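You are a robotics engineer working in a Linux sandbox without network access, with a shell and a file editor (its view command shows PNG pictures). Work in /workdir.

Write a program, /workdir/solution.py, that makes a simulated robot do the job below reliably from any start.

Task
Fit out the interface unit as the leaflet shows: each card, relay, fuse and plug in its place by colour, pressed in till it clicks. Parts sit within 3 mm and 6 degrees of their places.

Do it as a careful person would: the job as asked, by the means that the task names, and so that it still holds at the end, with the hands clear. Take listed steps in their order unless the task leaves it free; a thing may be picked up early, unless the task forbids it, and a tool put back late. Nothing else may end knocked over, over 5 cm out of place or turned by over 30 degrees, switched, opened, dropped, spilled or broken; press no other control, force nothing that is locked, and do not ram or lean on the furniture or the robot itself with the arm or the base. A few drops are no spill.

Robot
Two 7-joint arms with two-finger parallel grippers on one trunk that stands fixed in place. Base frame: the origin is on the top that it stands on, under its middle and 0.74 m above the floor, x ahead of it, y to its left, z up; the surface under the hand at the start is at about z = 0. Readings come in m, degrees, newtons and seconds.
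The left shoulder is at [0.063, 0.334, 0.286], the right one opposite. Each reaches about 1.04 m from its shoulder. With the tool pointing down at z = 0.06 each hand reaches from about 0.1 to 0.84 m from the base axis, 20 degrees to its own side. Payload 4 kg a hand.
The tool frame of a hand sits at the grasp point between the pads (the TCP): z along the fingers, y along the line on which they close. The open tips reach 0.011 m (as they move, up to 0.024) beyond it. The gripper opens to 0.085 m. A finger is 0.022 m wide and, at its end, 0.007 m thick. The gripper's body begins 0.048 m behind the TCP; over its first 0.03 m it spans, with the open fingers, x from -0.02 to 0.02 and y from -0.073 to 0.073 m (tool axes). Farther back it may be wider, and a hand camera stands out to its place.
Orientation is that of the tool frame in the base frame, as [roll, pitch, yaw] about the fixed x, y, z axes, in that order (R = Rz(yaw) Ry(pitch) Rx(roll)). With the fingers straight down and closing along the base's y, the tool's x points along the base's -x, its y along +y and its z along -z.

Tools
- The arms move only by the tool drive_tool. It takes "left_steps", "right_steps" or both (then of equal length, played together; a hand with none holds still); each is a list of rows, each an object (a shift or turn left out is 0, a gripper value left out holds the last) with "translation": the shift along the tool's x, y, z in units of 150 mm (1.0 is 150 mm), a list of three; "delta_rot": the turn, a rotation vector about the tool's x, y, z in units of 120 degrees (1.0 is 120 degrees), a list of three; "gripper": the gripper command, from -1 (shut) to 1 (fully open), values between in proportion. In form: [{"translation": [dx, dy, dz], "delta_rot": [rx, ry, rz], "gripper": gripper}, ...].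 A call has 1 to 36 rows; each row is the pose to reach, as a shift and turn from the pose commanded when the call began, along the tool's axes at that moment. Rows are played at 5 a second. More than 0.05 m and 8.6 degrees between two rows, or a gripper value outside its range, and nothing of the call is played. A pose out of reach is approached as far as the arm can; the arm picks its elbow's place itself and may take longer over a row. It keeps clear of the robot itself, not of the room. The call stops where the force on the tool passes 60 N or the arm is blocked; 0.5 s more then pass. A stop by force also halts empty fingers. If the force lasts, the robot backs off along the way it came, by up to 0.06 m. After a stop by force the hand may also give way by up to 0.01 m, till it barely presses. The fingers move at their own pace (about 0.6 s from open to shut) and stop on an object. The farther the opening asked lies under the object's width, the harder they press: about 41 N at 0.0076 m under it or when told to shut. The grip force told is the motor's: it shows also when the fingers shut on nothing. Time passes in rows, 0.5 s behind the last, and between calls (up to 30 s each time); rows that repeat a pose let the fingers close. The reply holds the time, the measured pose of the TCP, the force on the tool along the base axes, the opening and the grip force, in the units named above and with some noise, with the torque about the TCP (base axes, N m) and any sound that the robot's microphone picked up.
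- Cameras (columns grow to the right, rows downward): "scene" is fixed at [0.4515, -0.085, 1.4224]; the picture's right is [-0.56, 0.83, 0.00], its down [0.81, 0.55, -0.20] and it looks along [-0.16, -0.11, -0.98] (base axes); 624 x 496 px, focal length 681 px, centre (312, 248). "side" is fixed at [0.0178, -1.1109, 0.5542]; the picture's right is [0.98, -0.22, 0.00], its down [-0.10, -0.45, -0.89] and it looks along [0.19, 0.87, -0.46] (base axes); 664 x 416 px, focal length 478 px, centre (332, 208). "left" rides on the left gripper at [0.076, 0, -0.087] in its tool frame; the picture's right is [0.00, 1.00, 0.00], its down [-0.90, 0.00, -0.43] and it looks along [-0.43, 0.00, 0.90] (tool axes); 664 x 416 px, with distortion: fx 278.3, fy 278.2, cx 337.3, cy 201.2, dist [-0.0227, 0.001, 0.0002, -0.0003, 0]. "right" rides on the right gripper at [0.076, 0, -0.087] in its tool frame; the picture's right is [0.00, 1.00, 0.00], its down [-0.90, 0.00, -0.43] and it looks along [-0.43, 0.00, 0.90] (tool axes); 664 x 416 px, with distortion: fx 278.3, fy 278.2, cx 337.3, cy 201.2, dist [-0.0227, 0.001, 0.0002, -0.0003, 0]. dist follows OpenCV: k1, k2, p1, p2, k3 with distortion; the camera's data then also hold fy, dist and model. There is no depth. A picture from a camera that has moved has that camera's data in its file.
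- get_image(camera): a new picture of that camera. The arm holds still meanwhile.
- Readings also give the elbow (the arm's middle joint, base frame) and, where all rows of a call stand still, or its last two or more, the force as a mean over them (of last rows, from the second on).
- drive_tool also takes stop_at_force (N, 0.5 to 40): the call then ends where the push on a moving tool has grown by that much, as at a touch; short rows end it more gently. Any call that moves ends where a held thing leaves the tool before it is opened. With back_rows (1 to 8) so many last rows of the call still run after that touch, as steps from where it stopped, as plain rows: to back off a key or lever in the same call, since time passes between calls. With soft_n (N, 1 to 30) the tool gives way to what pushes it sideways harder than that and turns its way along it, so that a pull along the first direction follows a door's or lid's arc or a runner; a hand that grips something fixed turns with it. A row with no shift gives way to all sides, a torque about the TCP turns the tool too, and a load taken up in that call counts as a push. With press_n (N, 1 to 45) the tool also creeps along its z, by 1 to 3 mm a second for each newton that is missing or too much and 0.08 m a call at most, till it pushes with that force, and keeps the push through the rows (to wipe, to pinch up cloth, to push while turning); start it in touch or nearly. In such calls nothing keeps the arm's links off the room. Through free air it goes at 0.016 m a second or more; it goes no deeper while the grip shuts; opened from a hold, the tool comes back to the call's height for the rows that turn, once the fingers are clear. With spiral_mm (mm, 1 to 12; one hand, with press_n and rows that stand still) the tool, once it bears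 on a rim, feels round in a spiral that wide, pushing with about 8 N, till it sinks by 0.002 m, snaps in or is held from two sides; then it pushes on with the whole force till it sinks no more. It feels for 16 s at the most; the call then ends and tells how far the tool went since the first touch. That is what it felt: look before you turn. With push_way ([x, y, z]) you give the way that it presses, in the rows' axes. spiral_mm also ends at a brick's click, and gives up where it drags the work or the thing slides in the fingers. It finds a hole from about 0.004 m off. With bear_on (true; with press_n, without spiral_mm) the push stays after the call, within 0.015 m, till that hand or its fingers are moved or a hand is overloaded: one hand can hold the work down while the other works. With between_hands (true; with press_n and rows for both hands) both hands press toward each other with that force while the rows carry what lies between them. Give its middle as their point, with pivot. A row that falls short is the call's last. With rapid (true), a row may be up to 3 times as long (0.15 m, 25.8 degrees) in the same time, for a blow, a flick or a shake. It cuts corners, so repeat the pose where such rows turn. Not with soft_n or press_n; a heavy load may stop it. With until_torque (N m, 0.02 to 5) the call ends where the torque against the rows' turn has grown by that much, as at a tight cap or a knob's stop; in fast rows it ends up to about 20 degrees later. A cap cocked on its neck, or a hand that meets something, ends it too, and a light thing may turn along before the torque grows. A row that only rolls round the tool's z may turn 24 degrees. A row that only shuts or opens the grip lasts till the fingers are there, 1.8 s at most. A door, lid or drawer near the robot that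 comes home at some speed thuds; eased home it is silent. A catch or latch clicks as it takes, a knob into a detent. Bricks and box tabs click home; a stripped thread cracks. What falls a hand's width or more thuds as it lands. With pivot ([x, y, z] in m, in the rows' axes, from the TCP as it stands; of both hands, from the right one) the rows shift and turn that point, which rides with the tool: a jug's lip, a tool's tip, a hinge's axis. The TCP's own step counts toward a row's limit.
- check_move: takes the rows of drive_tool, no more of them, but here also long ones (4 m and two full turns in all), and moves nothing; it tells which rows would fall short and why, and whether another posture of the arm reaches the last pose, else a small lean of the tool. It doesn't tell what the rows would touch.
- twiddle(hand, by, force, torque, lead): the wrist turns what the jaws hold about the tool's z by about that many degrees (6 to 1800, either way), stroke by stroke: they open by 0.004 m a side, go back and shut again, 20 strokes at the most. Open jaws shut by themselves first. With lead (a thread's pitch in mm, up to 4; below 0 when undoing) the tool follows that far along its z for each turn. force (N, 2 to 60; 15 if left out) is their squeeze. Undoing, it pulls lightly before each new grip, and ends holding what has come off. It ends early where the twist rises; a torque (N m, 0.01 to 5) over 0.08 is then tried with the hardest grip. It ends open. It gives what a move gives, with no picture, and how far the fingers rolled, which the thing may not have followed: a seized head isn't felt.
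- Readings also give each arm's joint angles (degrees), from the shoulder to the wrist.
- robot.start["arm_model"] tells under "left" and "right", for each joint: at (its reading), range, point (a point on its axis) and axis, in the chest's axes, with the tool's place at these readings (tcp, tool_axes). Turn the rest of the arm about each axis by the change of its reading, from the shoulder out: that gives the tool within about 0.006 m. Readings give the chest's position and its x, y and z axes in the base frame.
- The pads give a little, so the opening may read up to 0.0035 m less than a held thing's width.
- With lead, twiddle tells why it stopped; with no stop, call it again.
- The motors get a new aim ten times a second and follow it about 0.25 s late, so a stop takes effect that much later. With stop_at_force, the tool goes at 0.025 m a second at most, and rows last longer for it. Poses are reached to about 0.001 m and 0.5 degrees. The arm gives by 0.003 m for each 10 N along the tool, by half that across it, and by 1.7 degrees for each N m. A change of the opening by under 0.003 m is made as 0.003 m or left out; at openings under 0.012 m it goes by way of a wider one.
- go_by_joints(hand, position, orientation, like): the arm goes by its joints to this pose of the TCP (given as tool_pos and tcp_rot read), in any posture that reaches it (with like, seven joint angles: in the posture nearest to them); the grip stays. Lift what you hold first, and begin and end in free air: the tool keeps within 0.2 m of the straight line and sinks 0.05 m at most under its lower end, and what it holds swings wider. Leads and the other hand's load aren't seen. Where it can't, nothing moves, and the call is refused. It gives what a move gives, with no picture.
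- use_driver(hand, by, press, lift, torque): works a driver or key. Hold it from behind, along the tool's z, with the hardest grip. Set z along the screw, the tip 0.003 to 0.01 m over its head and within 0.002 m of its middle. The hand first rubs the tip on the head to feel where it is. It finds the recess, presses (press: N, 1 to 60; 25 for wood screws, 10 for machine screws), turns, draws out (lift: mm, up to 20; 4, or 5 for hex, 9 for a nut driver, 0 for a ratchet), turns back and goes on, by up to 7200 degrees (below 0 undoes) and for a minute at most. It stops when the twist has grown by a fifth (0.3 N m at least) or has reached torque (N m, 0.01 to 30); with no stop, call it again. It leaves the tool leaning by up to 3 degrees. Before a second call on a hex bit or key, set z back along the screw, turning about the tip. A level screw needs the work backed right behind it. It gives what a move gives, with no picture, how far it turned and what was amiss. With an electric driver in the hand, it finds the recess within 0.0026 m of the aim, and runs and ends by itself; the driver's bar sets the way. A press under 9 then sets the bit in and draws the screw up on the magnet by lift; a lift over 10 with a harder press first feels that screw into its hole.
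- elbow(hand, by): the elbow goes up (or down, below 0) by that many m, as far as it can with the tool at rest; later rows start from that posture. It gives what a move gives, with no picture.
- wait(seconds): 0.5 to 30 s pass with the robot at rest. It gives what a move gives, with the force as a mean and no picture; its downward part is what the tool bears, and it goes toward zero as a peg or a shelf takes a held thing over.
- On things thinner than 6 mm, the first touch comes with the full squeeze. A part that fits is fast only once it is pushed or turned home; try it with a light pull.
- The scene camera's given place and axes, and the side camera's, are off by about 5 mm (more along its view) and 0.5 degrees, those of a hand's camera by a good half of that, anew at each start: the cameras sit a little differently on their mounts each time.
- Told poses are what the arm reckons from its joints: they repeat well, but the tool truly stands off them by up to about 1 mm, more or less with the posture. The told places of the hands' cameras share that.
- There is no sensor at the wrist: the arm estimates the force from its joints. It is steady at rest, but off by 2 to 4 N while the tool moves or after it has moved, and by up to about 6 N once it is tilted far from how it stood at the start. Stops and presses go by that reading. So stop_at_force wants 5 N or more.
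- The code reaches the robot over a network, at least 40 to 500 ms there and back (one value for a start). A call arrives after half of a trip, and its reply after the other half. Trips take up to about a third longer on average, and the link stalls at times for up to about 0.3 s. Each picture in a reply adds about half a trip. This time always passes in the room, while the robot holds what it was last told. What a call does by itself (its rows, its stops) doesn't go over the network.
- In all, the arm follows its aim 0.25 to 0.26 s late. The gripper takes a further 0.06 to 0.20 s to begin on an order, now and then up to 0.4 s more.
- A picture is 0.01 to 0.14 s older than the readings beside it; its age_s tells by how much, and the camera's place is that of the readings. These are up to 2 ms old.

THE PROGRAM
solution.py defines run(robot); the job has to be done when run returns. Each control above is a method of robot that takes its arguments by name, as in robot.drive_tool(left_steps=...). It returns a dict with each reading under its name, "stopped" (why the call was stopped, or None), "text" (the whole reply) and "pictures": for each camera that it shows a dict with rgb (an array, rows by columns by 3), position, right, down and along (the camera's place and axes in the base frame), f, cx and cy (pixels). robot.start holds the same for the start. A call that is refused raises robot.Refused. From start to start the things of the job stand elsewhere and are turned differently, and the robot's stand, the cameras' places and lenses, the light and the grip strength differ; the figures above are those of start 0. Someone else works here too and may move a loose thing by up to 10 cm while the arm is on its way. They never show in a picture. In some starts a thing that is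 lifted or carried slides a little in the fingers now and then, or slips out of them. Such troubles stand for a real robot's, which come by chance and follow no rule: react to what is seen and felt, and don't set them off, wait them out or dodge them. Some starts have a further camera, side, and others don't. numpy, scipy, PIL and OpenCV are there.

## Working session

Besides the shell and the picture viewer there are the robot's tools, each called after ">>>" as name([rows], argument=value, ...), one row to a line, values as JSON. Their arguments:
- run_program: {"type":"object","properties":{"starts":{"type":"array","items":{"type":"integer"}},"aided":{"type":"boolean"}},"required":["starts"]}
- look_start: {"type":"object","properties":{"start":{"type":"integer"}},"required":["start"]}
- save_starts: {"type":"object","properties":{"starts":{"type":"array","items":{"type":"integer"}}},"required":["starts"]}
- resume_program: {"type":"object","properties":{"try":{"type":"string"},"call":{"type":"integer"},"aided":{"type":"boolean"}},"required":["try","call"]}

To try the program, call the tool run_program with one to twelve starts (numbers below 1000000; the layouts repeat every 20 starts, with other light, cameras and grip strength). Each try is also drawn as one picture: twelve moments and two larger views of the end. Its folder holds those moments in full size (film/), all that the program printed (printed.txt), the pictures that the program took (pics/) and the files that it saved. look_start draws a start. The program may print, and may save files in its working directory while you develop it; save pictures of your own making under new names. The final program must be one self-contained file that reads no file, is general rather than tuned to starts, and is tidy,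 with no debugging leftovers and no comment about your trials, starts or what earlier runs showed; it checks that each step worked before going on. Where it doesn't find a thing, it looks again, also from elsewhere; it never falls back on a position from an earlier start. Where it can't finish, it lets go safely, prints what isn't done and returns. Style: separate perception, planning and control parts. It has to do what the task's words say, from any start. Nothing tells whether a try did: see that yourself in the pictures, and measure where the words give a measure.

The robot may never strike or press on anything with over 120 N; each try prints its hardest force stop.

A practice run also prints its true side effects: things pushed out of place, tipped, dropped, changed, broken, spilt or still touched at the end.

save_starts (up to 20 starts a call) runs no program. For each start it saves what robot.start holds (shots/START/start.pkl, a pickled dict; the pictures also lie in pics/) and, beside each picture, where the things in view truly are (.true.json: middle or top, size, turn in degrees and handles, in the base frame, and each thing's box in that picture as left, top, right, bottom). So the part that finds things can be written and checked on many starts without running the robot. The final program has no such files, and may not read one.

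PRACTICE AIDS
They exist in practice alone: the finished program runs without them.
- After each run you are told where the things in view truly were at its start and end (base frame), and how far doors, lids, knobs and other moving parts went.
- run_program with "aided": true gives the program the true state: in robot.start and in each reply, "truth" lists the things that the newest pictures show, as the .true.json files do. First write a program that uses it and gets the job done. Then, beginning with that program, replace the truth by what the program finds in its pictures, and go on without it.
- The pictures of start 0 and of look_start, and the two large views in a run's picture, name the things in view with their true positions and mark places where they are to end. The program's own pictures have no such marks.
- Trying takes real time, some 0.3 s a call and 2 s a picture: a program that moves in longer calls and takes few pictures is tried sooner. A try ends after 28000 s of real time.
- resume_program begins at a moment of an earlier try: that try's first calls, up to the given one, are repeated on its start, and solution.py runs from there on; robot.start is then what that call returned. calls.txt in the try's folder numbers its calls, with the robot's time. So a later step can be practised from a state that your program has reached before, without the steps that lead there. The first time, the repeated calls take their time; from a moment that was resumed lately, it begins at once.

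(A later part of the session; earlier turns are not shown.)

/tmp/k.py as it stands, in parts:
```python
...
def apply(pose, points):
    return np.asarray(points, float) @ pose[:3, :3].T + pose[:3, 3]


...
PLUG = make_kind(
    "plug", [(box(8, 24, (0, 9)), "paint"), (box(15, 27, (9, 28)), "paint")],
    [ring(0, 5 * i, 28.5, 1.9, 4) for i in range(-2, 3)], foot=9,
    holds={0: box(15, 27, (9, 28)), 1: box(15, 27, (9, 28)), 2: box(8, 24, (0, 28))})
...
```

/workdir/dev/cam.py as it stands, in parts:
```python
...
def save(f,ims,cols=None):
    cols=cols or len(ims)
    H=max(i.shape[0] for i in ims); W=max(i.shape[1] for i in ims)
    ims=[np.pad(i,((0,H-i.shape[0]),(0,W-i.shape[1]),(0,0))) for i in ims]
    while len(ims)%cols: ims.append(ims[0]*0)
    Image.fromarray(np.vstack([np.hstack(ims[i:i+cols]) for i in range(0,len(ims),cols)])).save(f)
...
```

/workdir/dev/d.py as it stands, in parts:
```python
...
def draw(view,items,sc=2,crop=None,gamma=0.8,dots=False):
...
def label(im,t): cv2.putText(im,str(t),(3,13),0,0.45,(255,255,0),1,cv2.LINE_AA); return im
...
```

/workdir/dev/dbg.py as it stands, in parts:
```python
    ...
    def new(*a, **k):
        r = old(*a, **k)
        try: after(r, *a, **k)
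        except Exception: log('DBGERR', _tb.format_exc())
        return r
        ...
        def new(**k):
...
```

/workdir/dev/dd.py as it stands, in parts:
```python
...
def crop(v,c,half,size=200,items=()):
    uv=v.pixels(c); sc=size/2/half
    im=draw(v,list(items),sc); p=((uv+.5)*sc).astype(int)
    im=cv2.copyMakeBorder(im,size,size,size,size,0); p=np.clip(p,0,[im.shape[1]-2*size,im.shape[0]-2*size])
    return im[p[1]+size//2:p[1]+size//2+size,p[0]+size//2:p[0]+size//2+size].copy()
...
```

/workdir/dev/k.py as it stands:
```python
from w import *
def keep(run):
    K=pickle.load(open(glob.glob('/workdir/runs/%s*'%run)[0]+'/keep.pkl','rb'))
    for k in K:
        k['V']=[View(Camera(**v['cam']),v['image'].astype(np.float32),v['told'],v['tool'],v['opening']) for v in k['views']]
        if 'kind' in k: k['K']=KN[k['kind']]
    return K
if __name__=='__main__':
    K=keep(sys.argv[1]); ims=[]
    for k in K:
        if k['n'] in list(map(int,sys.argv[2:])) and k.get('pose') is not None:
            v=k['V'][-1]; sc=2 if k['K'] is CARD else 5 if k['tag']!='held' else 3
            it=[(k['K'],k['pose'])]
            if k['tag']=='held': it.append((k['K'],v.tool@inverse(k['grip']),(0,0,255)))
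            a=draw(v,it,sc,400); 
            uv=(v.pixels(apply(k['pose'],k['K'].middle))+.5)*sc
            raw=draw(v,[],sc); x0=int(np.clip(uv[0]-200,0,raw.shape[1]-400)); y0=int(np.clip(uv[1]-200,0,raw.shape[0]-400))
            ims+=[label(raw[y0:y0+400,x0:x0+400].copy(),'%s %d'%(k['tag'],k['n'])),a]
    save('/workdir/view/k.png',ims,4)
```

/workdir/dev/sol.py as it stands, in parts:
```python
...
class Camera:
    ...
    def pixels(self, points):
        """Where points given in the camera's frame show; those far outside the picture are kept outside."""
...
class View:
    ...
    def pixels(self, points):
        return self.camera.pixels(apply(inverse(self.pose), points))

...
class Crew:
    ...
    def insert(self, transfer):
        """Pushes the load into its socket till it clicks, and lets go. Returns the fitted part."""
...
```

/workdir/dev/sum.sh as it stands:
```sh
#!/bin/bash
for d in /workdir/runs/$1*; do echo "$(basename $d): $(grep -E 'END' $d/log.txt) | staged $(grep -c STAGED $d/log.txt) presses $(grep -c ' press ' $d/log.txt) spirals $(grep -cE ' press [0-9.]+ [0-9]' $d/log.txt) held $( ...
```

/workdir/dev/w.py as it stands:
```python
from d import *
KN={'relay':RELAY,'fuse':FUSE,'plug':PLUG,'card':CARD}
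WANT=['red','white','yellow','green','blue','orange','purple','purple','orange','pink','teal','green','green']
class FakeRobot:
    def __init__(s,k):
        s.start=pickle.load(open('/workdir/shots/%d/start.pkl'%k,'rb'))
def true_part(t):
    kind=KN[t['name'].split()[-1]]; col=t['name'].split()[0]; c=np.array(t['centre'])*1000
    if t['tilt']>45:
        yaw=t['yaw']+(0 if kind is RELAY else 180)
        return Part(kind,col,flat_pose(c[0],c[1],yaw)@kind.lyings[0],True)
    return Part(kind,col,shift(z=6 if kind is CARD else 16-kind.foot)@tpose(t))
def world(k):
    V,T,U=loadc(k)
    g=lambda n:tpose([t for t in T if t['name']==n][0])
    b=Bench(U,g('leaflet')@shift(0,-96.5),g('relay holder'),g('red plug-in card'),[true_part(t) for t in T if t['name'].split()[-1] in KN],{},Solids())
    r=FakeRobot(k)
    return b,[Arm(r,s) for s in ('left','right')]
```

>>> run_program(starts=[241,242,243,244,245,246,247,248,249,250,251,252])

```text
start 241: the program ran to its end; ended at 955 s after 444 calls; force stops 0; side effects: none; picture: runs/051_start241/film.png
truly, at the start (base frame, m): red plug-in card middle [0.227, 0.312, 0.067], turned -115.0 degrees; white plug-in card middle [0.193, 0.24, 0.067], turned -115.0 degrees; yellow plug-in card middle [0.261, 0.385, 0.067], turned -115.0 degrees; green plug-in card middle [0.21, 0.276, 0.067], turned -115.0 degrees; blue plug-in card middle [0.244, 0.349, 0.067], turned -115.0 degrees; orange relay middle [0.423, -0.345, 0.011], turned -78.0 degrees; purple relay middle [0.332, -0.221, 0.03], turned -90.0 degrees; purple relay middle [0.332, -0.267, 0.03], turned -90.0 degrees; orange relay middle [0.461, -0.444, 0.011], turned -103.0 degrees; pink fuse middle [0.189, -0.397, 0.005], turned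 5.0 degrees; teal fuse middle [0.268, -0.267, 0.022], turned -90.0 degrees; green terminal plug middle [0.268, -0.221, 0.022], turned -90.0 degrees; green terminal plug middle [0.184, -0.266, 0.008], turned -141.0 degrees; leaflet middle [0.554, -0.055, 0.133], turned -106.0 degrees; relay holder middle [0.3, -0.29, 0.008], turned -90.0 degrees; card holder middle [0.228, 0.314, 0.02], turned -115.0 degrees
truly, at the end (base frame, m): red plug-in card middle [0.32, 0.161, 0.077], turned -90.0 degrees; white plug-in card middle [0.32, 0.135, 0.077], turned -90.0 degrees; yellow plug-in card middle [0.32, 0.11, 0.077], turned -90.0 degrees; green plug-in card middle [0.32, 0.085, 0.077], turned -90.0 degrees; blue plug-in card middle [0.32, 0.059, 0.077], turned -90.0 degrees; orange relay middle [0.354, -0.002, 0.047], turned -89.0 degrees; purple relay middle [0.354, -0.042, 0.047], turned -90.0 degrees; purple relay middle [0.354, -0.082, 0.047], turned -89.0 degrees; orange relay middle [0.354, -0.122, 0.047], turned -89.0 degrees; pink fuse middle [0.28, -0.002, 0.033], turned -89.0 degrees; teal fuse middle [0.28, -0.042, 0.033], turned -90.0 degrees; green terminal plug middle [0.28, -0.082, 0.032], turned -90.0 degrees; green terminal plug middle [0.28, -0.122, 0.033], turned -90.0 degrees
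Setback: the pink fuse has slipped out of the fingers.
Setback: the green plug has slipped out of the fingers.
Done: every part has clicked in and shows in its place.

start 242: the program ran to its end; ended at 828 s after 412 calls; force stops 0; side effects: none; picture: runs/051_start242/film.png
truly, at the start (base frame, m): red plug-in card middle [0.258, 0.354, 0.067], turned -96.0 degrees; white plug-in card middle [0.25, 0.275, 0.067], turned -96.0 degrees; yellow plug-in card middle [0.267, 0.434, 0.067], turned -96.0 degrees; green plug-in card middle [0.254, 0.314, 0.067], turned -96.0 degrees; blue plug-in card middle [0.262, 0.394, 0.067], turned -96.0 degrees; orange relay middle [0.332, -0.299, 0.03], turned -90.0 degrees; purple relay middle [0.332, -0.207, 0.03], turned -90.0 degrees; purple relay middle [0.332, -0.253, 0.03], turned -90.0 degrees; orange relay middle [0.428, -0.26, 0.011], turned 60.0 degrees; pink fuse middle [0.205, -0.428, 0.005], turned 40.0 degrees; teal fuse middle [0.203, -0.238, 0.005], turned 1.0 degrees; green terminal plug middle [0.268, -0.207, 0.022], turned -90.0 degrees; green terminal plug middle [0.14, -0.247, 0.008], turned 10.0 degrees; leaflet middle [0.569, -0.119, 0.133], turned -90.0 degrees; relay holder middle [0.3, -0.276, 0.008], turned -90.0 degrees
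truly, at the end (base frame, m): red plug-in card middle [0.32, 0.161, 0.077], turned -90.0 degrees; white plug-in card middle [0.32, 0.135, 0.077], turned -90.0 degrees; yellow plug-in card middle [0.32, 0.11, 0.077], turned -90.0 degrees; green plug-in card middle [0.32, 0.085, 0.077], turned -90.0 degrees; blue plug-in card middle [0.32, 0.059, 0.077], turned -90.0 degrees; orange relay middle [0.354, -0.002, 0.047], turned -89.0 degrees; purple relay middle [0.354, -0.042, 0.047], turned -91.0 degrees; purple relay middle [0.354, -0.082, 0.047], turned -90.0 degrees; orange relay middle [0.354, -0.122, 0.047], turned -91.0 degrees; pink fuse middle [0.28, -0.002, 0.033], turned -90.0 degrees; teal fuse middle [0.28, -0.042, 0.033], turned -90.0 degrees; green terminal plug middle [0.28, -0.082, 0.032], turned -90.0 degrees; green terminal plug middle [0.28, -0.122, 0.032], turned 91.0 degrees
Done: every part has clicked in and shows in its place.

start 243: the program ran to its end; ended at 948 s after 421 calls; force stops 0; side effects: none; picture: runs/051_start243/film.png
truly, at the start (base frame, m): red plug-in card middle [0.355, 0.546, 0.067], turned -86.0 degrees; white plug-in card middle [0.361, 0.466, 0.067], turned -86.0 degrees; yellow plug-in card middle [0.35, 0.626, 0.067], turned -86.0 degrees; green plug-in card middle [0.358, 0.506, 0.067], turned -86.0 degrees; blue plug-in card middle [0.352, 0.586, 0.067], turned -86.0 degrees; orange relay middle [0.332, -0.113, 0.03], turned -90.0 degrees; purple relay middle [0.399, -0.02, 0.011], turned -149.0 degrees; purple relay middle [0.332, -0.067, 0.03], turned -90.0 degrees; orange relay middle [0.337, -0.203, 0.011], turned 158.0 degrees; pink fuse middle [0.131, -0.204, 0.005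], turned -148.0 degrees; teal fuse middle [0.131, -0.017, 0.005], turned -50.0 degrees; green terminal plug middle [0.181, 0.101, 0.008], turned -177.0 degrees; green terminal plug middle [0.101, -0.095, 0.008], turned 137.0 degrees; leaflet middle [0.581, -0.003, 0.133], turned -91.0 degrees; card holder middle [0.355, 0.548, 0.02], turned -86.0 degrees; relay holder middle [0.3, -0.09, 0.008], turned -90.0 degrees
truly, at the end (base frame, m): red plug-in card middle [0.32, 0.361, 0.077], turned -90.0 degrees; white plug-in card middle [0.32, 0.335, 0.077], turned -90.0 degrees; yellow plug-in card middle [0.32, 0.31, 0.077], turned -90.0 degrees; green plug-in card middle [0.32, 0.285, 0.077], turned -90.0 degrees; blue plug-in card middle [0.32, 0.259, 0.077], turned -90.0 degrees; orange relay middle [0.354, 0.198, 0.047], turned -91.0 degrees; purple relay middle [0.354, 0.118, 0.047], turned -90.0 degrees; purple relay middle [0.354, 0.158, 0.047], turned -90.0 degrees; orange relay middle [0.354, 0.078, 0.047], turned -90.0 degrees; pink fuse middle [0.28, 0.198, 0.033], turned -90.0 degrees; teal fuse middle [0.28, 0.158, 0.033], turned -90.0 degrees; green terminal plug middle [0.28, 0.078, 0.032], turned -90.0 degrees; green terminal plug middle [0.28, 0.118, 0.032], turned -90.0 degrees
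Done: every part has clicked in and shows in its place.

start 244: the program ran to its end; ended at 954 s after 471 calls; force stops 0; side effects: none; picture: runs/051_start244/film.png
truly, at the start (base frame, m): red plug-in card middle [0.214, 0.557, 0.067], turned -59.0 degrees; white plug-in card middle [0.255, 0.488, 0.067], turned -59.0 degrees; yellow plug-in card middle [0.173, 0.625, 0.067], turned -59.0 degrees; green plug-in card middle [0.235, 0.523, 0.067], turned -59.0 degrees; blue plug-in card middle [0.193, 0.591, 0.067], turned -59.0 degrees; orange relay middle [0.401, -0.091, 0.011], turned 72.0 degrees; purple relay middle [0.42, 0.002, 0.011], turned 76.0 degrees; purple relay middle [0.332, -0.067, 0.03], turned -90.0 degrees; orange relay middle [0.24, -0.288, 0.011], turned 100.0 degrees; pink fuse middle [0.218, -0.157, 0.005], turned 147.0 degrees; teal fuse middle [0.268, -0.067, 0.022], turned -90.0 degrees; green terminal plug middle [0.121, 0.088, 0.008], turned 70.0 degrees; green terminal plug middle [0.268, -0.113, 0.022], turned -90.0 degrees; leaflet middle [0.573, 0.059, 0.133], turned -93.0 degrees; relay holder middle [0.3, -0.09, 0.008], turned -90.0 degrees; card holder middle [0.213, 0.558, 0.02], turned -59.0 degrees
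truly, at the end (base frame, m): red plug-in card middle [0.32, 0.361, 0.077], turned -90.0 degrees; white plug-in card middle [0.32, 0.335, 0.077], turned -90.0 degrees; yellow plug-in card middle [0.32, 0.31, 0.077], turned -90.0 degrees; green plug-in card middle [0.32, 0.285, 0.077], turned -90.0 degrees; blue plug-in card middle [0.32, 0.259, 0.077], turned -90.0 degrees; orange relay middle [0.354, 0.078, 0.047], turned -89.0 degrees; purple relay middle [0.354, 0.118, 0.047], turned -90.0 degrees; purple relay middle [0.354, 0.158, 0.047], turned -90.0 degrees; orange relay middle [0.354, 0.198, 0.047], turned -90.0 degrees; pink fuse middle [0.28, 0.198, 0.033], turned -90.0 degrees; teal fuse middle [0.28, 0.158, 0.033], turned -90.0 degrees; green terminal plug middle [0.28, 0.078, 0.032], turned -90.0 degrees; green terminal plug middle [0.28, 0.118, 0.032], turned 90.0 degrees
Setback: the green plug has slipped out of the fingers.
Done: every part has clicked in and shows in its place.

start 245: the program ran to its end; ended at 771 s after 375 calls; force stops 0; side effects: none; picture: runs/051_start245/film.png
truly, at the start (base frame, m): red plug-in card middle [0.431, 0.428, 0.067], turned -87.0 degrees; white plug-in card middle [0.435, 0.349, 0.067], turned -87.0 degrees; yellow plug-in card middle [0.426, 0.508, 0.067], turned -87.0 degrees; green plug-in card middle [0.433, 0.388, 0.067], turned -87.0 degrees; blue plug-in card middle [0.428, 0.468, 0.067], turned -87.0 degrees; orange relay middle [0.407, -0.206, 0.011], turned -165.0 degrees; purple relay middle [0.237, -0.102, 0.03], turned -76.0 degrees; purple relay middle [0.395, -0.114, 0.011], turned -97.0 degrees; orange relay middle [0.368, -0.318, 0.011], turned -75.0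 degrees; pink fuse middle [0.208, -0.252, 0.022], turned -76.0 degrees; teal fuse middle [0.186, -0.162, 0.022], turned -76.0 degrees; green terminal plug middle [0.175, -0.118, 0.022], turned -76.0 degrees; green terminal plug middle [0.197, -0.207, 0.022], turned -76.0 degrees; leaflet middle [0.574, -0.095, 0.133], turned -89.0 degrees; card holder middle [0.431, 0.43, 0.02], turned -87.0 degrees; relay holder middle [0.223, -0.177, 0.008], turned -76.0 degrees
truly, at the end (base frame, m): red plug-in card middle [0.32, 0.261, 0.077], turned -90.0 degrees; white plug-in card middle [0.32, 0.235, 0.077], turned -90.0 degrees; yellow plug-in card middle [0.32, 0.21, 0.077], turned -90.0 degrees; green plug-in card middle [0.32, 0.185, 0.077], turned -90.0 degrees; blue plug-in card middle [0.32, 0.159, 0.077], turned -90.0 degrees; orange relay middle [0.354, 0.098, 0.047], turned -90.0 degrees; purple relay middle [0.354, 0.058, 0.047], turned -90.0 degrees; purple relay middle [0.354, 0.018, 0.047], turned -90.0 degrees; orange relay middle [0.354, -0.022, 0.047], turned -90.0 degrees; pink fuse middle [0.28, 0.098, 0.033], turned -89.0 degrees; teal fuse middle [0.28, 0.058, 0.033], turned -90.0 degrees; green terminal plug middle [0.28, 0.018, 0.032], turned -90.0 degrees; green terminal plug middle [0.28, -0.022, 0.032], turned -90.0 degrees
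Done: every part has clicked in and shows in its place.

start 246: the program ran to its end; ended at 983 s after 452 calls; force stops 0; side effects: none; picture: runs/051_start246/film.png
truly, at the start (base frame, m): red plug-in card middle [0.334, 0.45, 0.067], turned -109.0 degrees; white plug-in card middle [0.307, 0.374, 0.067], turned -109.0 degrees; yellow plug-in card middle [0.36, 0.525, 0.067], turned -109.0 degrees; green plug-in card middle [0.32, 0.412, 0.067], turned -109.0 degrees; blue plug-in card middle [0.347, 0.488, 0.067], turned -109.0 degrees; orange relay middle [0.447, -0.215, 0.011], turned -42.0 degrees; purple relay middle [0.144, -0.084, 0.03], turned -58.0 degrees; purple relay middle [0.33, -0.073, 0.011], turned -58.0 degrees; orange relay middle [0.339, -0.273, 0.011], turned -24.0 degrees; pink fuse middle [0.163, -0.235, 0.022], turned -58.0 degrees; teal fuse middle [0.114, -0.157, 0.022], turned -58.0 degrees; green terminal plug middle [0.09, -0.118, 0.022], turned -58.0 degrees; green terminal plug middle [0.138, -0.196, 0.022], turned -58.0 degrees; card holder middle [0.334, 0.451, 0.02], turned -109.0 degrees; leaflet middle [0.543, 0.079, 0.133], turned -95.0 degrees; relay holder middle [0.153, -0.159, 0.008], turned -58.0 degrees
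truly, at the end (base frame, m): red plug-in card middle [0.27, 0.311, 0.077], turned -90.0 degrees; white plug-in card middle [0.27, 0.285, 0.077], turned -90.0 degrees; yellow plug-in card middle [0.27, 0.26, 0.077], turned -90.0 degrees; green plug-in card middle [0.27, 0.234, 0.077], turned -90.0 degrees; blue plug-in card middle [0.27, 0.209, 0.077], turned -90.0 degrees; orange relay middle [0.304, 0.028, 0.047], turned -90.0 degrees; purple relay middle [0.304, 0.108, 0.047], turned -91.0 degrees; purple relay middle [0.304, 0.068, 0.047], turned -91.0 degrees; orange relay middle [0.304, 0.148, 0.047], turned -90.0 degrees; pink fuse middle [0.23, 0.148, 0.033], turned -89.0 degrees; teal fuse middle [0.23, 0.108, 0.033], turned -90.0 degrees; green terminal plug middle [0.23, 0.068, 0.032], turned -90.0 degrees; green terminal plug middle [0.23, 0.028, 0.032], turned -91.0 degrees
Setback: the green plug has slipped out of the fingers.
Done: every part has clicked in and shows in its place.

start 247: the program ran to its end; ended at 844 s after 416 calls; force stops 0; side effects: none; picture: runs/051_start247/film.png
truly, at the start (base frame, m): red plug-in card middle [0.204, 0.124, 0.067], turned -115.0 degrees; white plug-in card middle [0.17, 0.051, 0.067], turned -115.0 degrees; yellow plug-in card middle [0.238, 0.196, 0.067], turned -115.0 degrees; green plug-in card middle [0.187, 0.088, 0.067], turned -115.0 degrees; blue plug-in card middle [0.221, 0.16, 0.067], turned -115.0 degrees; orange relay middle [0.285, -0.496, 0.03], turned -120.0 degrees; purple relay middle [0.416, -0.4, 0.011], turned -85.0 degrees; purple relay middle [0.308, -0.456, 0.03], turned -120.0 degrees; orange relay middle [0.438, -0.568, 0.011], turned 42.0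 degrees; pink fuse middle [0.201, -0.624, 0.005], turned -67.0 degrees; teal fuse middle [0.252, -0.425, 0.022], turned -120.0 degrees; green terminal plug middle [0.275, -0.385, 0.022], turned -120.0 degrees; green terminal plug middle [0.23, -0.465, 0.022], turned -120.0 degrees; relay holder middle [0.269, -0.461, 0.008], turned -120.0 degrees; leaflet middle [0.592, -0.322, 0.133], turned -93.0 degrees; card holder middle [0.204, 0.125, 0.02], turned -115.0 degrees
truly, at the end (base frame, m): red plug-in card middle [0.32, -0.039, 0.077], turned -90.0 degrees; white plug-in card middle [0.32, -0.065, 0.077], turned -90.0 degrees; yellow plug-in card middle [0.32, -0.09, 0.077], turned -90.0 degrees; green plug-in card middle [0.32, -0.115, 0.077], turned -90.0 degrees; blue plug-in card middle [0.32, -0.141, 0.077], turned -90.0 degrees; orange relay middle [0.354, -0.202, 0.047], turned -90.0 degrees; purple relay middle [0.354, -0.282, 0.047], turned -90.0 degrees; purple relay middle [0.354, -0.242, 0.047], turned -90.0 degrees; orange relay middle [0.354, -0.322, 0.047], turned -89.0 degrees; pink fuse middle [0.28, -0.202, 0.033], turned -90.0 degrees; teal fuse middle [0.28, -0.242, 0.033], turned -90.0 degrees; green terminal plug middle [0.28, -0.282, 0.033], turned -90.0 degrees; green terminal plug middle [0.28, -0.322, 0.033], turned -90.0 degrees
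Done: every part has clicked in and shows in its place.

start 248: the program ran to its end; ended at 821 s after 402 calls; force stops 0; side effects: none; picture: runs/051_start248/film.png
truly, at the start (base frame, m): red plug-in card middle [0.206, 0.153, 0.067], turned -117.0 degrees; white plug-in card middle [0.169, 0.082, 0.067], turned -117.0 degrees; yellow plug-in card middle [0.243, 0.224, 0.067], turned -117.0 degrees; green plug-in card middle [0.187, 0.117, 0.067], turned -117.0 degrees; blue plug-in card middle [0.224, 0.188, 0.067], turned -117.0 degrees; orange relay middle [0.357, -0.508, 0.03], turned -90.0 degrees; purple relay middle [0.357, -0.416, 0.03], turned -90.0 degrees; purple relay middle [0.357, -0.462, 0.03], turned -90.0 degrees; orange relay middle [0.336, -0.648, 0.011], turned -70.0 degrees; pink fuse middle [0.217, -0.551, 0.005], turned -45.0 degrees; teal fuse middle [0.122, -0.381, 0.005], turned 95.0 degrees; green terminal plug middle [0.217, -0.426, 0.008], turned -134.0 degrees; green terminal plug middle [0.293, -0.508, 0.022], turned -90.0 degrees; leaflet middle [0.536, -0.432, 0.133], turned -82.0 degrees; relay holder middle [0.325, -0.485, 0.008], turned -90.0 degrees
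truly, at the end (base frame, m): red plug-in card middle [0.32, -0.039, 0.077], turned -90.0 degrees; white plug-in card middle [0.32, -0.065, 0.077], turned -90.0 degrees; yellow plug-in card middle [0.32, -0.09, 0.077], turned -90.0 degrees; green plug-in card middle [0.32, -0.115, 0.077], turned -90.0 degrees; blue plug-in card middle [0.32, -0.141, 0.077], turned -90.0 degrees; orange relay middle [0.354, -0.202, 0.047], turned -90.0 degrees; purple relay middle [0.354, -0.282, 0.047], turned -90.0 degrees; purple relay middle [0.354, -0.242, 0.047], turned -90.0 degrees; orange relay middle [0.354, -0.322, 0.047], turned -90.0 degrees; pink fuse middle [0.28, -0.202, 0.033], turned -90.0 degrees; teal fuse middle [0.28, -0.242, 0.033], turned -91.0 degrees; green terminal plug middle [0.28, -0.322, 0.032], turned -90.0 degrees; green terminal plug middle [0.28, -0.282, 0.033], turned -90.0 degrees
Done: every part has clicked in and shows in its place.

start 249: the program ran to its end; ended at 835 s after 421 calls; force stops 0; side effects: none; picture: runs/051_start249/film.png
truly, at the start (base frame, m): red plug-in card middle [0.34, 0.414, 0.067], turned -67.0 degrees; white plug-in card middle [0.371, 0.341, 0.067], turned -67.0 degrees; yellow plug-in card middle [0.308, 0.488, 0.067], turned -67.0 degrees; green plug-in card middle [0.355, 0.377, 0.067], turned -67.0 degrees; blue plug-in card middle [0.324, 0.451, 0.067], turned -67.0 degrees; orange relay middle [0.434, -0.267, 0.011], turned 126.0 degrees; purple relay middle [0.332, -0.121, 0.03], turned -90.0 degrees; purple relay middle [0.406, -0.194, 0.011], turned -107.0 degrees; orange relay middle [0.378, -0.337, 0.011], turned -33.0 degrees; pink fuse middle [0.27, -0.325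, 0.005], turned 143.0 degrees; teal fuse middle [0.268, -0.167, 0.022], turned -90.0 degrees; green terminal plug middle [0.111, -0.012, 0.008], turned -13.0 degrees; green terminal plug middle [0.268, -0.213, 0.022], turned -90.0 degrees; leaflet middle [0.58, -0.039, 0.133], turned -92.0 degrees; relay holder middle [0.3, -0.19, 0.008], turned -90.0 degrees; card holder middle [0.339, 0.416, 0.02], turned -67.0 degrees
truly, at the end (base frame, m): red plug-in card middle [0.32, 0.261, 0.077], turned -90.0 degrees; white plug-in card middle [0.32, 0.235, 0.077], turned -90.0 degrees; yellow plug-in card middle [0.32, 0.21, 0.077], turned -90.0 degrees; green plug-in card middle [0.32, 0.185, 0.077], turned -90.0 degrees; blue plug-in card middle [0.32, 0.159, 0.077], turned -90.0 degrees; orange relay middle [0.354, 0.098, 0.047], turned -91.0 degrees; purple relay middle [0.354, 0.058, 0.047], turned -90.0 degrees; purple relay middle [0.354, 0.018, 0.047], turned -90.0 degrees; orange relay middle [0.354, -0.022, 0.047], turned -90.0 degrees; pink fuse middle [0.28, 0.098, 0.033], turned -90.0 degrees; teal fuse middle [0.28, 0.058, 0.033], turned -90.0 degrees; green terminal plug middle [0.28, -0.022, 0.032], turned -90.0 degrees; green terminal plug middle [0.28, 0.018, 0.032], turned -90.0 degrees
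Done: every part has clicked in and shows in its place.

start 250: the program ran to its end; ended at 1087 s after 430 calls; force stops 0; side effects: none; picture: runs/051_start250/film.png
truly, at the start (base frame, m): red plug-in card middle [0.227, 0.461, 0.067], turned -67.0 degrees; white plug-in card middle [0.258, 0.387, 0.067], turned -67.0 degrees; yellow plug-in card middle [0.196, 0.535, 0.067], turned -67.0 degrees; green plug-in card middle [0.243, 0.424, 0.067], turned -67.0 degrees; blue plug-in card middle [0.212, 0.498, 0.067], turned -67.0 degrees; orange relay middle [0.441, -0.154, 0.011], turned 87.0 degrees; purple relay middle [0.332, -0.121, 0.03], turned -90.0 degrees; purple relay middle [0.332, -0.167, 0.03], turned -90.0 degrees; orange relay middle [0.45, -0.262, 0.011], turned -118.0 degrees; pink fuse middle [0.108, -0.248, 0.005], turned 39.0 degrees; teal fuse middle [0.109, -0.123, 0.005], turned -116.0 degrees; green terminal plug middle [0.098, -0.034, 0.008], turned -42.0 degrees; green terminal plug middle [0.268, -0.213, 0.022], turned -90.0 degrees; leaflet middle [0.59, 0.043, 0.133], turned -90.0 degrees; relay holder middle [0.3, -0.19, 0.008], turned -90.0 degrees; card holder middle [0.227, 0.462, 0.02], turned -67.0 degrees
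truly, at the end (base frame, m): red plug-in card middle [0.32, 0.261, 0.077], turned -90.0 degrees; white plug-in card middle [0.32, 0.235, 0.077], turned -90.0 degrees; yellow plug-in card middle [0.32, 0.21, 0.077], turned -90.0 degrees; green plug-in card middle [0.32, 0.184, 0.077], turned -90.0 degrees; blue plug-in card middle [0.32, 0.159, 0.077], turned -90.0 degrees; orange relay middle [0.354, 0.098, 0.047], turned -90.0 degrees; purple relay middle [0.354, 0.058, 0.047], turned -91.0 degrees; purple relay middle [0.354, 0.018, 0.047], turned -90.0 degrees; orange relay middle [0.354, -0.022, 0.047], turned -90.0 degrees; pink fuse middle [0.28, 0.098, 0.033], turned -90.0 degrees; teal fuse middle [0.28, 0.058, 0.033], turned -90.0 degrees; green terminal plug middle [0.28, -0.022, 0.032], turned -90.0 degrees; green terminal plug middle [0.28, 0.018, 0.032], turned -90.0 degrees
Done: every part has clicked in and shows in its place.

start 251: the program ran to its end; ended at 810 s after 408 calls; force stops 0; side effects: none; picture: runs/051_start251/film.png
truly, at the start (base frame, m): red plug-in card middle [0.291, 0.438, 0.067], turned -95.0 degrees; white plug-in card middle [0.283, 0.359, 0.067], turned -95.0 degrees; yellow plug-in card middle [0.298, 0.518, 0.067], turned -95.0 degrees; green plug-in card middle [0.287, 0.398, 0.067], turned -95.0 degrees; blue plug-in card middle [0.294, 0.478, 0.067], turned -95.0 degrees; orange relay middle [0.332, -0.213, 0.03], turned -90.0 degrees; purple relay middle [0.431, -0.127, 0.011], turned -98.0 degrees; purple relay middle [0.403, -0.189, 0.011], turned -155.0 degrees; orange relay middle [0.312, -0.348, 0.011], turned -3.0 degrees; pink fuse middle [0.096, -0.24, 0.005], turned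 -142.0 degrees; teal fuse middle [0.193, -0.234, 0.005], turned -41.0 degrees; green terminal plug middle [0.084, -0.105, 0.008], turned -177.0 degrees; green terminal plug middle [0.268, -0.213, 0.022], turned -90.0 degrees; leaflet middle [0.606, -0.003, 0.133], turned -93.0 degrees; relay holder middle [0.3, -0.19, 0.008], turned -90.0 degrees; card holder middle [0.291, 0.44, 0.02], turned -95.0 degrees
truly, at the end (base frame, m): red plug-in card middle [0.32, 0.261, 0.077], turned -90.0 degrees; white plug-in card middle [0.32, 0.235, 0.077], turned -90.0 degrees; yellow plug-in card middle [0.32, 0.21, 0.077], turned -90.0 degrees; green plug-in card middle [0.32, 0.185, 0.077], turned -90.0 degrees; blue plug-in card middle [0.32, 0.159, 0.077], turned -90.0 degrees; orange relay middle [0.354, 0.098, 0.047], turned -90.0 degrees; purple relay middle [0.354, 0.018, 0.047], turned -90.0 degrees; purple relay middle [0.354, 0.058, 0.047], turned -90.0 degrees; orange relay middle [0.354, -0.022, 0.047], turned -91.0 degrees; pink fuse middle [0.28, 0.098, 0.033], turned -90.0 degrees; teal fuse middle [0.28, 0.058, 0.033], turned -90.0 degrees; green terminal plug middle [0.28, -0.022, 0.032], turned -90.0 degrees; green terminal plug middle [0.28, 0.018, 0.032], turned -90.0 degrees
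Done: every part has clicked in and shows in its place.

start 252: the program ran to its end; ended at 813 s after 402 calls; force stops 0; side effects: none; picture: runs/051_start252/film.png
truly, at the start (base frame, m): red plug-in card middle [0.261, 0.371, 0.067], turned -96.0 degrees; white plug-in card middle [0.252, 0.291, 0.067], turned -96.0 degrees; yellow plug-in card middle [0.269, 0.45, 0.067], turned -96.0 degrees; green plug-in card middle [0.257, 0.331, 0.067], turned -96.0 degrees; blue plug-in card middle [0.265, 0.411, 0.067], turned -96.0 degrees; orange relay middle [0.334, -0.293, 0.011], turned 101.0 degrees; purple relay middle [0.368, -0.159, 0.011], turned 12.0 degrees; purple relay middle [0.264, -0.169, 0.03], turned -94.0 degrees; orange relay middle [0.393, -0.258, 0.011], turned -146.0 degrees; pink fuse middle [0.168, -0.377, 0.005], turned 134.0 degrees; teal fuse middle [0.2, -0.164, 0.022], turned -94.0 degrees; green terminal plug middle [0.204, -0.118, 0.022], turned -94.0 degrees; green terminal plug middle [0.197, -0.21, 0.022], turned -94.0 degrees; leaflet middle [0.582, -0.121, 0.133], turned -90.0 degrees; relay holder middle [0.23, -0.189, 0.008], turned -94.0 degrees; card holder middle [0.261, 0.373, 0.02], turned -96.0 degrees
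truly, at the end (base frame, m): red plug-in card middle [0.32, 0.211, 0.077], turned -90.0 degrees; white plug-in card middle [0.32, 0.185, 0.077], turned -90.0 degrees; yellow plug-in card middle [0.32, 0.16, 0.077], turned -90.0 degrees; green plug-in card middle [0.32, 0.134, 0.077], turned -90.0 degrees; blue plug-in card middle [0.32, 0.109, 0.077], turned -90.0 degrees; orange relay middle [0.354, 0.048, 0.047], turned -90.0 degrees; purple relay middle [0.354, -0.032, 0.047], turned -92.0 degrees; purple relay middle [0.354, 0.008, 0.047], turned -89.0 degrees; orange relay middle [0.354, -0.072, 0.047], turned -90.0 degrees; pink fuse middle [0.28, 0.048, 0.033], turned -90.0 degrees; teal fuse middle [0.28, 0.008, 0.033], turned -90.0 degrees; green terminal plug middle [0.28, -0.032, 0.032], turned -90.0 degrees; green terminal plug middle [0.28, -0.072, 0.032], turned -90.0 degrees
Done: every part has clicked in and shows in its place.
```

```bash
cd /workdir && bash dev/sum.sh 051 3; grep -h -A8 " top .* card" runs/051_*/log.txt | grep -A0 "press" | awk '{for(i=1;i<=NF;i++) if($i=="z") print $(i+1)}' | sort -n | sed -n '1p;$p'; grep -nE "plug|leaflet" runs/051_start242/log.txt | cut -c1-150; ls runs/051_start242/pics | grep png | tr '\n' ' '
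```

```text
051_start241:  954.7 #443 END cpu 122 rss 238 | staged 1 presses 32 spirals 3 held 18
 599.2 #283 >>> Setback: the pink fuse has slipped out of the fingers.
 785.0 #368 >>> Setback: the green plug has slipped out of the fingers.
051_start242:  827.7 #412 END cpu 81 rss 222 | staged 2 presses 34 spirals 3 held 16
051_start243:  948.0 #420 END cpu 83 rss 233 | staged 2 presses 30 spirals 1 held 14
051_start244:  954.1 #471 END cpu 111 rss 241 | staged 3 presses 27 spirals 0 held 14
 698.9 #354 >>> Setback: the green plug has slipped out of the fingers.
051_start245:  770.9 #375 END cpu 75 rss 216 | staged 0 presses 28 spirals 0 held 13
051_start246:  983.0 #452 END cpu 121 rss 232 | staged 2 presses 34 spirals 4 held 18
 804.3 #380 >>> Setback: the green plug has slipped out of the fingers.
051_start247:  843.5 #415 END cpu 80 rss 224 | staged 2 presses 33 spirals 4 held 17
051_start248:  821.0 #402 END cpu 78 rss 225 | staged 1 presses 33 spirals 2 held 15
051_start249:  835.3 #420 END cpu 92 rss 233 | staged 1 presses 29 spirals 0 held 13
051_start250: 1087.0 #430 END cpu 84 rss 228 | staged 2 presses 34 spirals 1 held 14
051_start251:  810.1 #408 END cpu 81 rss 237 | staged 0 presses 31 spirals 1 held 14
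051_start252:  813.3 #401 END cpu 77 rss 220 | staged 1 presses 33 spirals 4 held 17
62.0
161.4
29: 116.1 #37 holder -91 ['purple relay', 'purple relay', 'orange relay', 'green plug']
37: 158.9 #53 identify green plug 2 [ 138.9 -246.6] ['0.51/0.94', '0.35/0.93', '0.26/0.92'] None
39: 166.0 #56 leaflet red whi yel gre blu ora pur pur ora pin tea gre gre
147: 703.2 #343 == socket 11 green plug  left  cost 0.6 grip 0.5 w 15 tilt 0/0 cam-0.0 [280.4 -82.1] cpu 74
148: 709.7 #346 refit green plug sup 0.85 agr 0.79 seen 0.94 moved [-0.9 -1.2  0.   0.  -0.   0.1] truth None
149: 718.1 #352 held green plug sup 0.47 agr 0.88 seen 0.78 moved [-0.1  0.5  0.  -0.   0.   0. ] truth None
154: 731.7 #360   top green plug 24 ('left', array([280.4, -82.1,  68.7]), 0)
157: 741.1 #367 == socket 12 green plug loose left STAGED cost 7.2 grip 1.9 w 27 tilt 20/20 cam-0.3 [ 419.5 -358.5] cpu 77
158: 746.5 #370 refit green plug sup 0.76 agr 0.97 seen 1.00 moved [ 0.   0.4 -1.5 -0.2 -0.  -0. ] truth None
159: 764.8 #379 == socket 12 green plug loose right  cost 5.2 grip 3.7 w 27 tilt 50/40 cam+0.6 [ 280.3 -122.1] cpu 78
160: 774.5 #384 refit green plug sup 0.58 agr 0.75 seen 1.00 moved [ 0.2  0.1  3.3  0.4  0.1 -0. ] truth None
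161: 789.5 #392 held green plug sup 0.53 agr 0.80 seen 0.85 moved [ 0.8 -0.6  0.8  0.   0.1 -0. ] truth None
165: 803.6 #399   top green plug 24 ('right', array([ 280.3, -122.1,   68.7]), -60)
179: 821.2 #410 inplace True green plug sup 0.63 agr 1.00 seen 0.87 0.6 0.5
180: 821.2 #410 inplace True green plug sup 0.57 agr 1.00 seen 0.88 0.2 0.2
000_left.png 000_right.png 000_scene.png 000_side.png 006_right.png 009_right.png 011_right.png 014_right.png 019_left.png 022_left.png 025_left.png 032_right.png 036_right.png 041_right.png 044_right.png 047_right.png 051_right.png 054_right.png 057_right.png 061_right.png 064_right.png 069_right.png 072_right.png 075_right.png 080_right.png 087_right.png 100_right.png 107_right.png 119_right.png 127_right.png 142_right.png 149_right.png 161_right.png 169_right.png 215_right.png 221_right.png 239_right.png 246_right.png 264_right.png 270_right.png 289_right.png 296_right.png 318_right.png 328_right.png 347_right.png 364_left.png 372_left.png 391_left.png 397_left.png 416_left.png 431_right.png 439_right.png 458_right.png 
```

```bash
cd /workdir && python3 - <<'E'
import sys; sys.path.insert(0,'dev')
from k import *
K=keep('051_start242'); ims=[]
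for k in K:
    if k.get('kind')=='plug' and k.get('pose') is not None:
        for v in k['V']:
            sc=7; uv=(v.pixels(apply(k['pose'],PLUG.middle))+.5)*sc; raw=draw(v,[],sc)
            x0=int(np.clip(uv[0]-200,0,raw.shape[1]-400)); y0=int(np.clip(uv[1]-200,0,raw.shape[0]-400))
            ims.append(label(raw[y0:y0+400,x0:x0+400].copy(),'%s %d'%(k['tag'],k['n'])))
save('/workdir/view/k.png',ims,4)
from PIL import Image
a=Image.open('runs/051_start242/pics/075_right.png').resize((1328,832),Image.BICUBIC); b=Image.open('runs/051_start242/pics/458_right.png').resize((1328,832),Image.BICUBIC)
W=Image.new('RGB',(1328,1100)); W.paste(a.crop((0,50,1328,600)),(0,0)); W.paste(b.crop((0,50,1328,600)),(0,550)); W.save('view/m.png')
E
```

```text
(no output)
```

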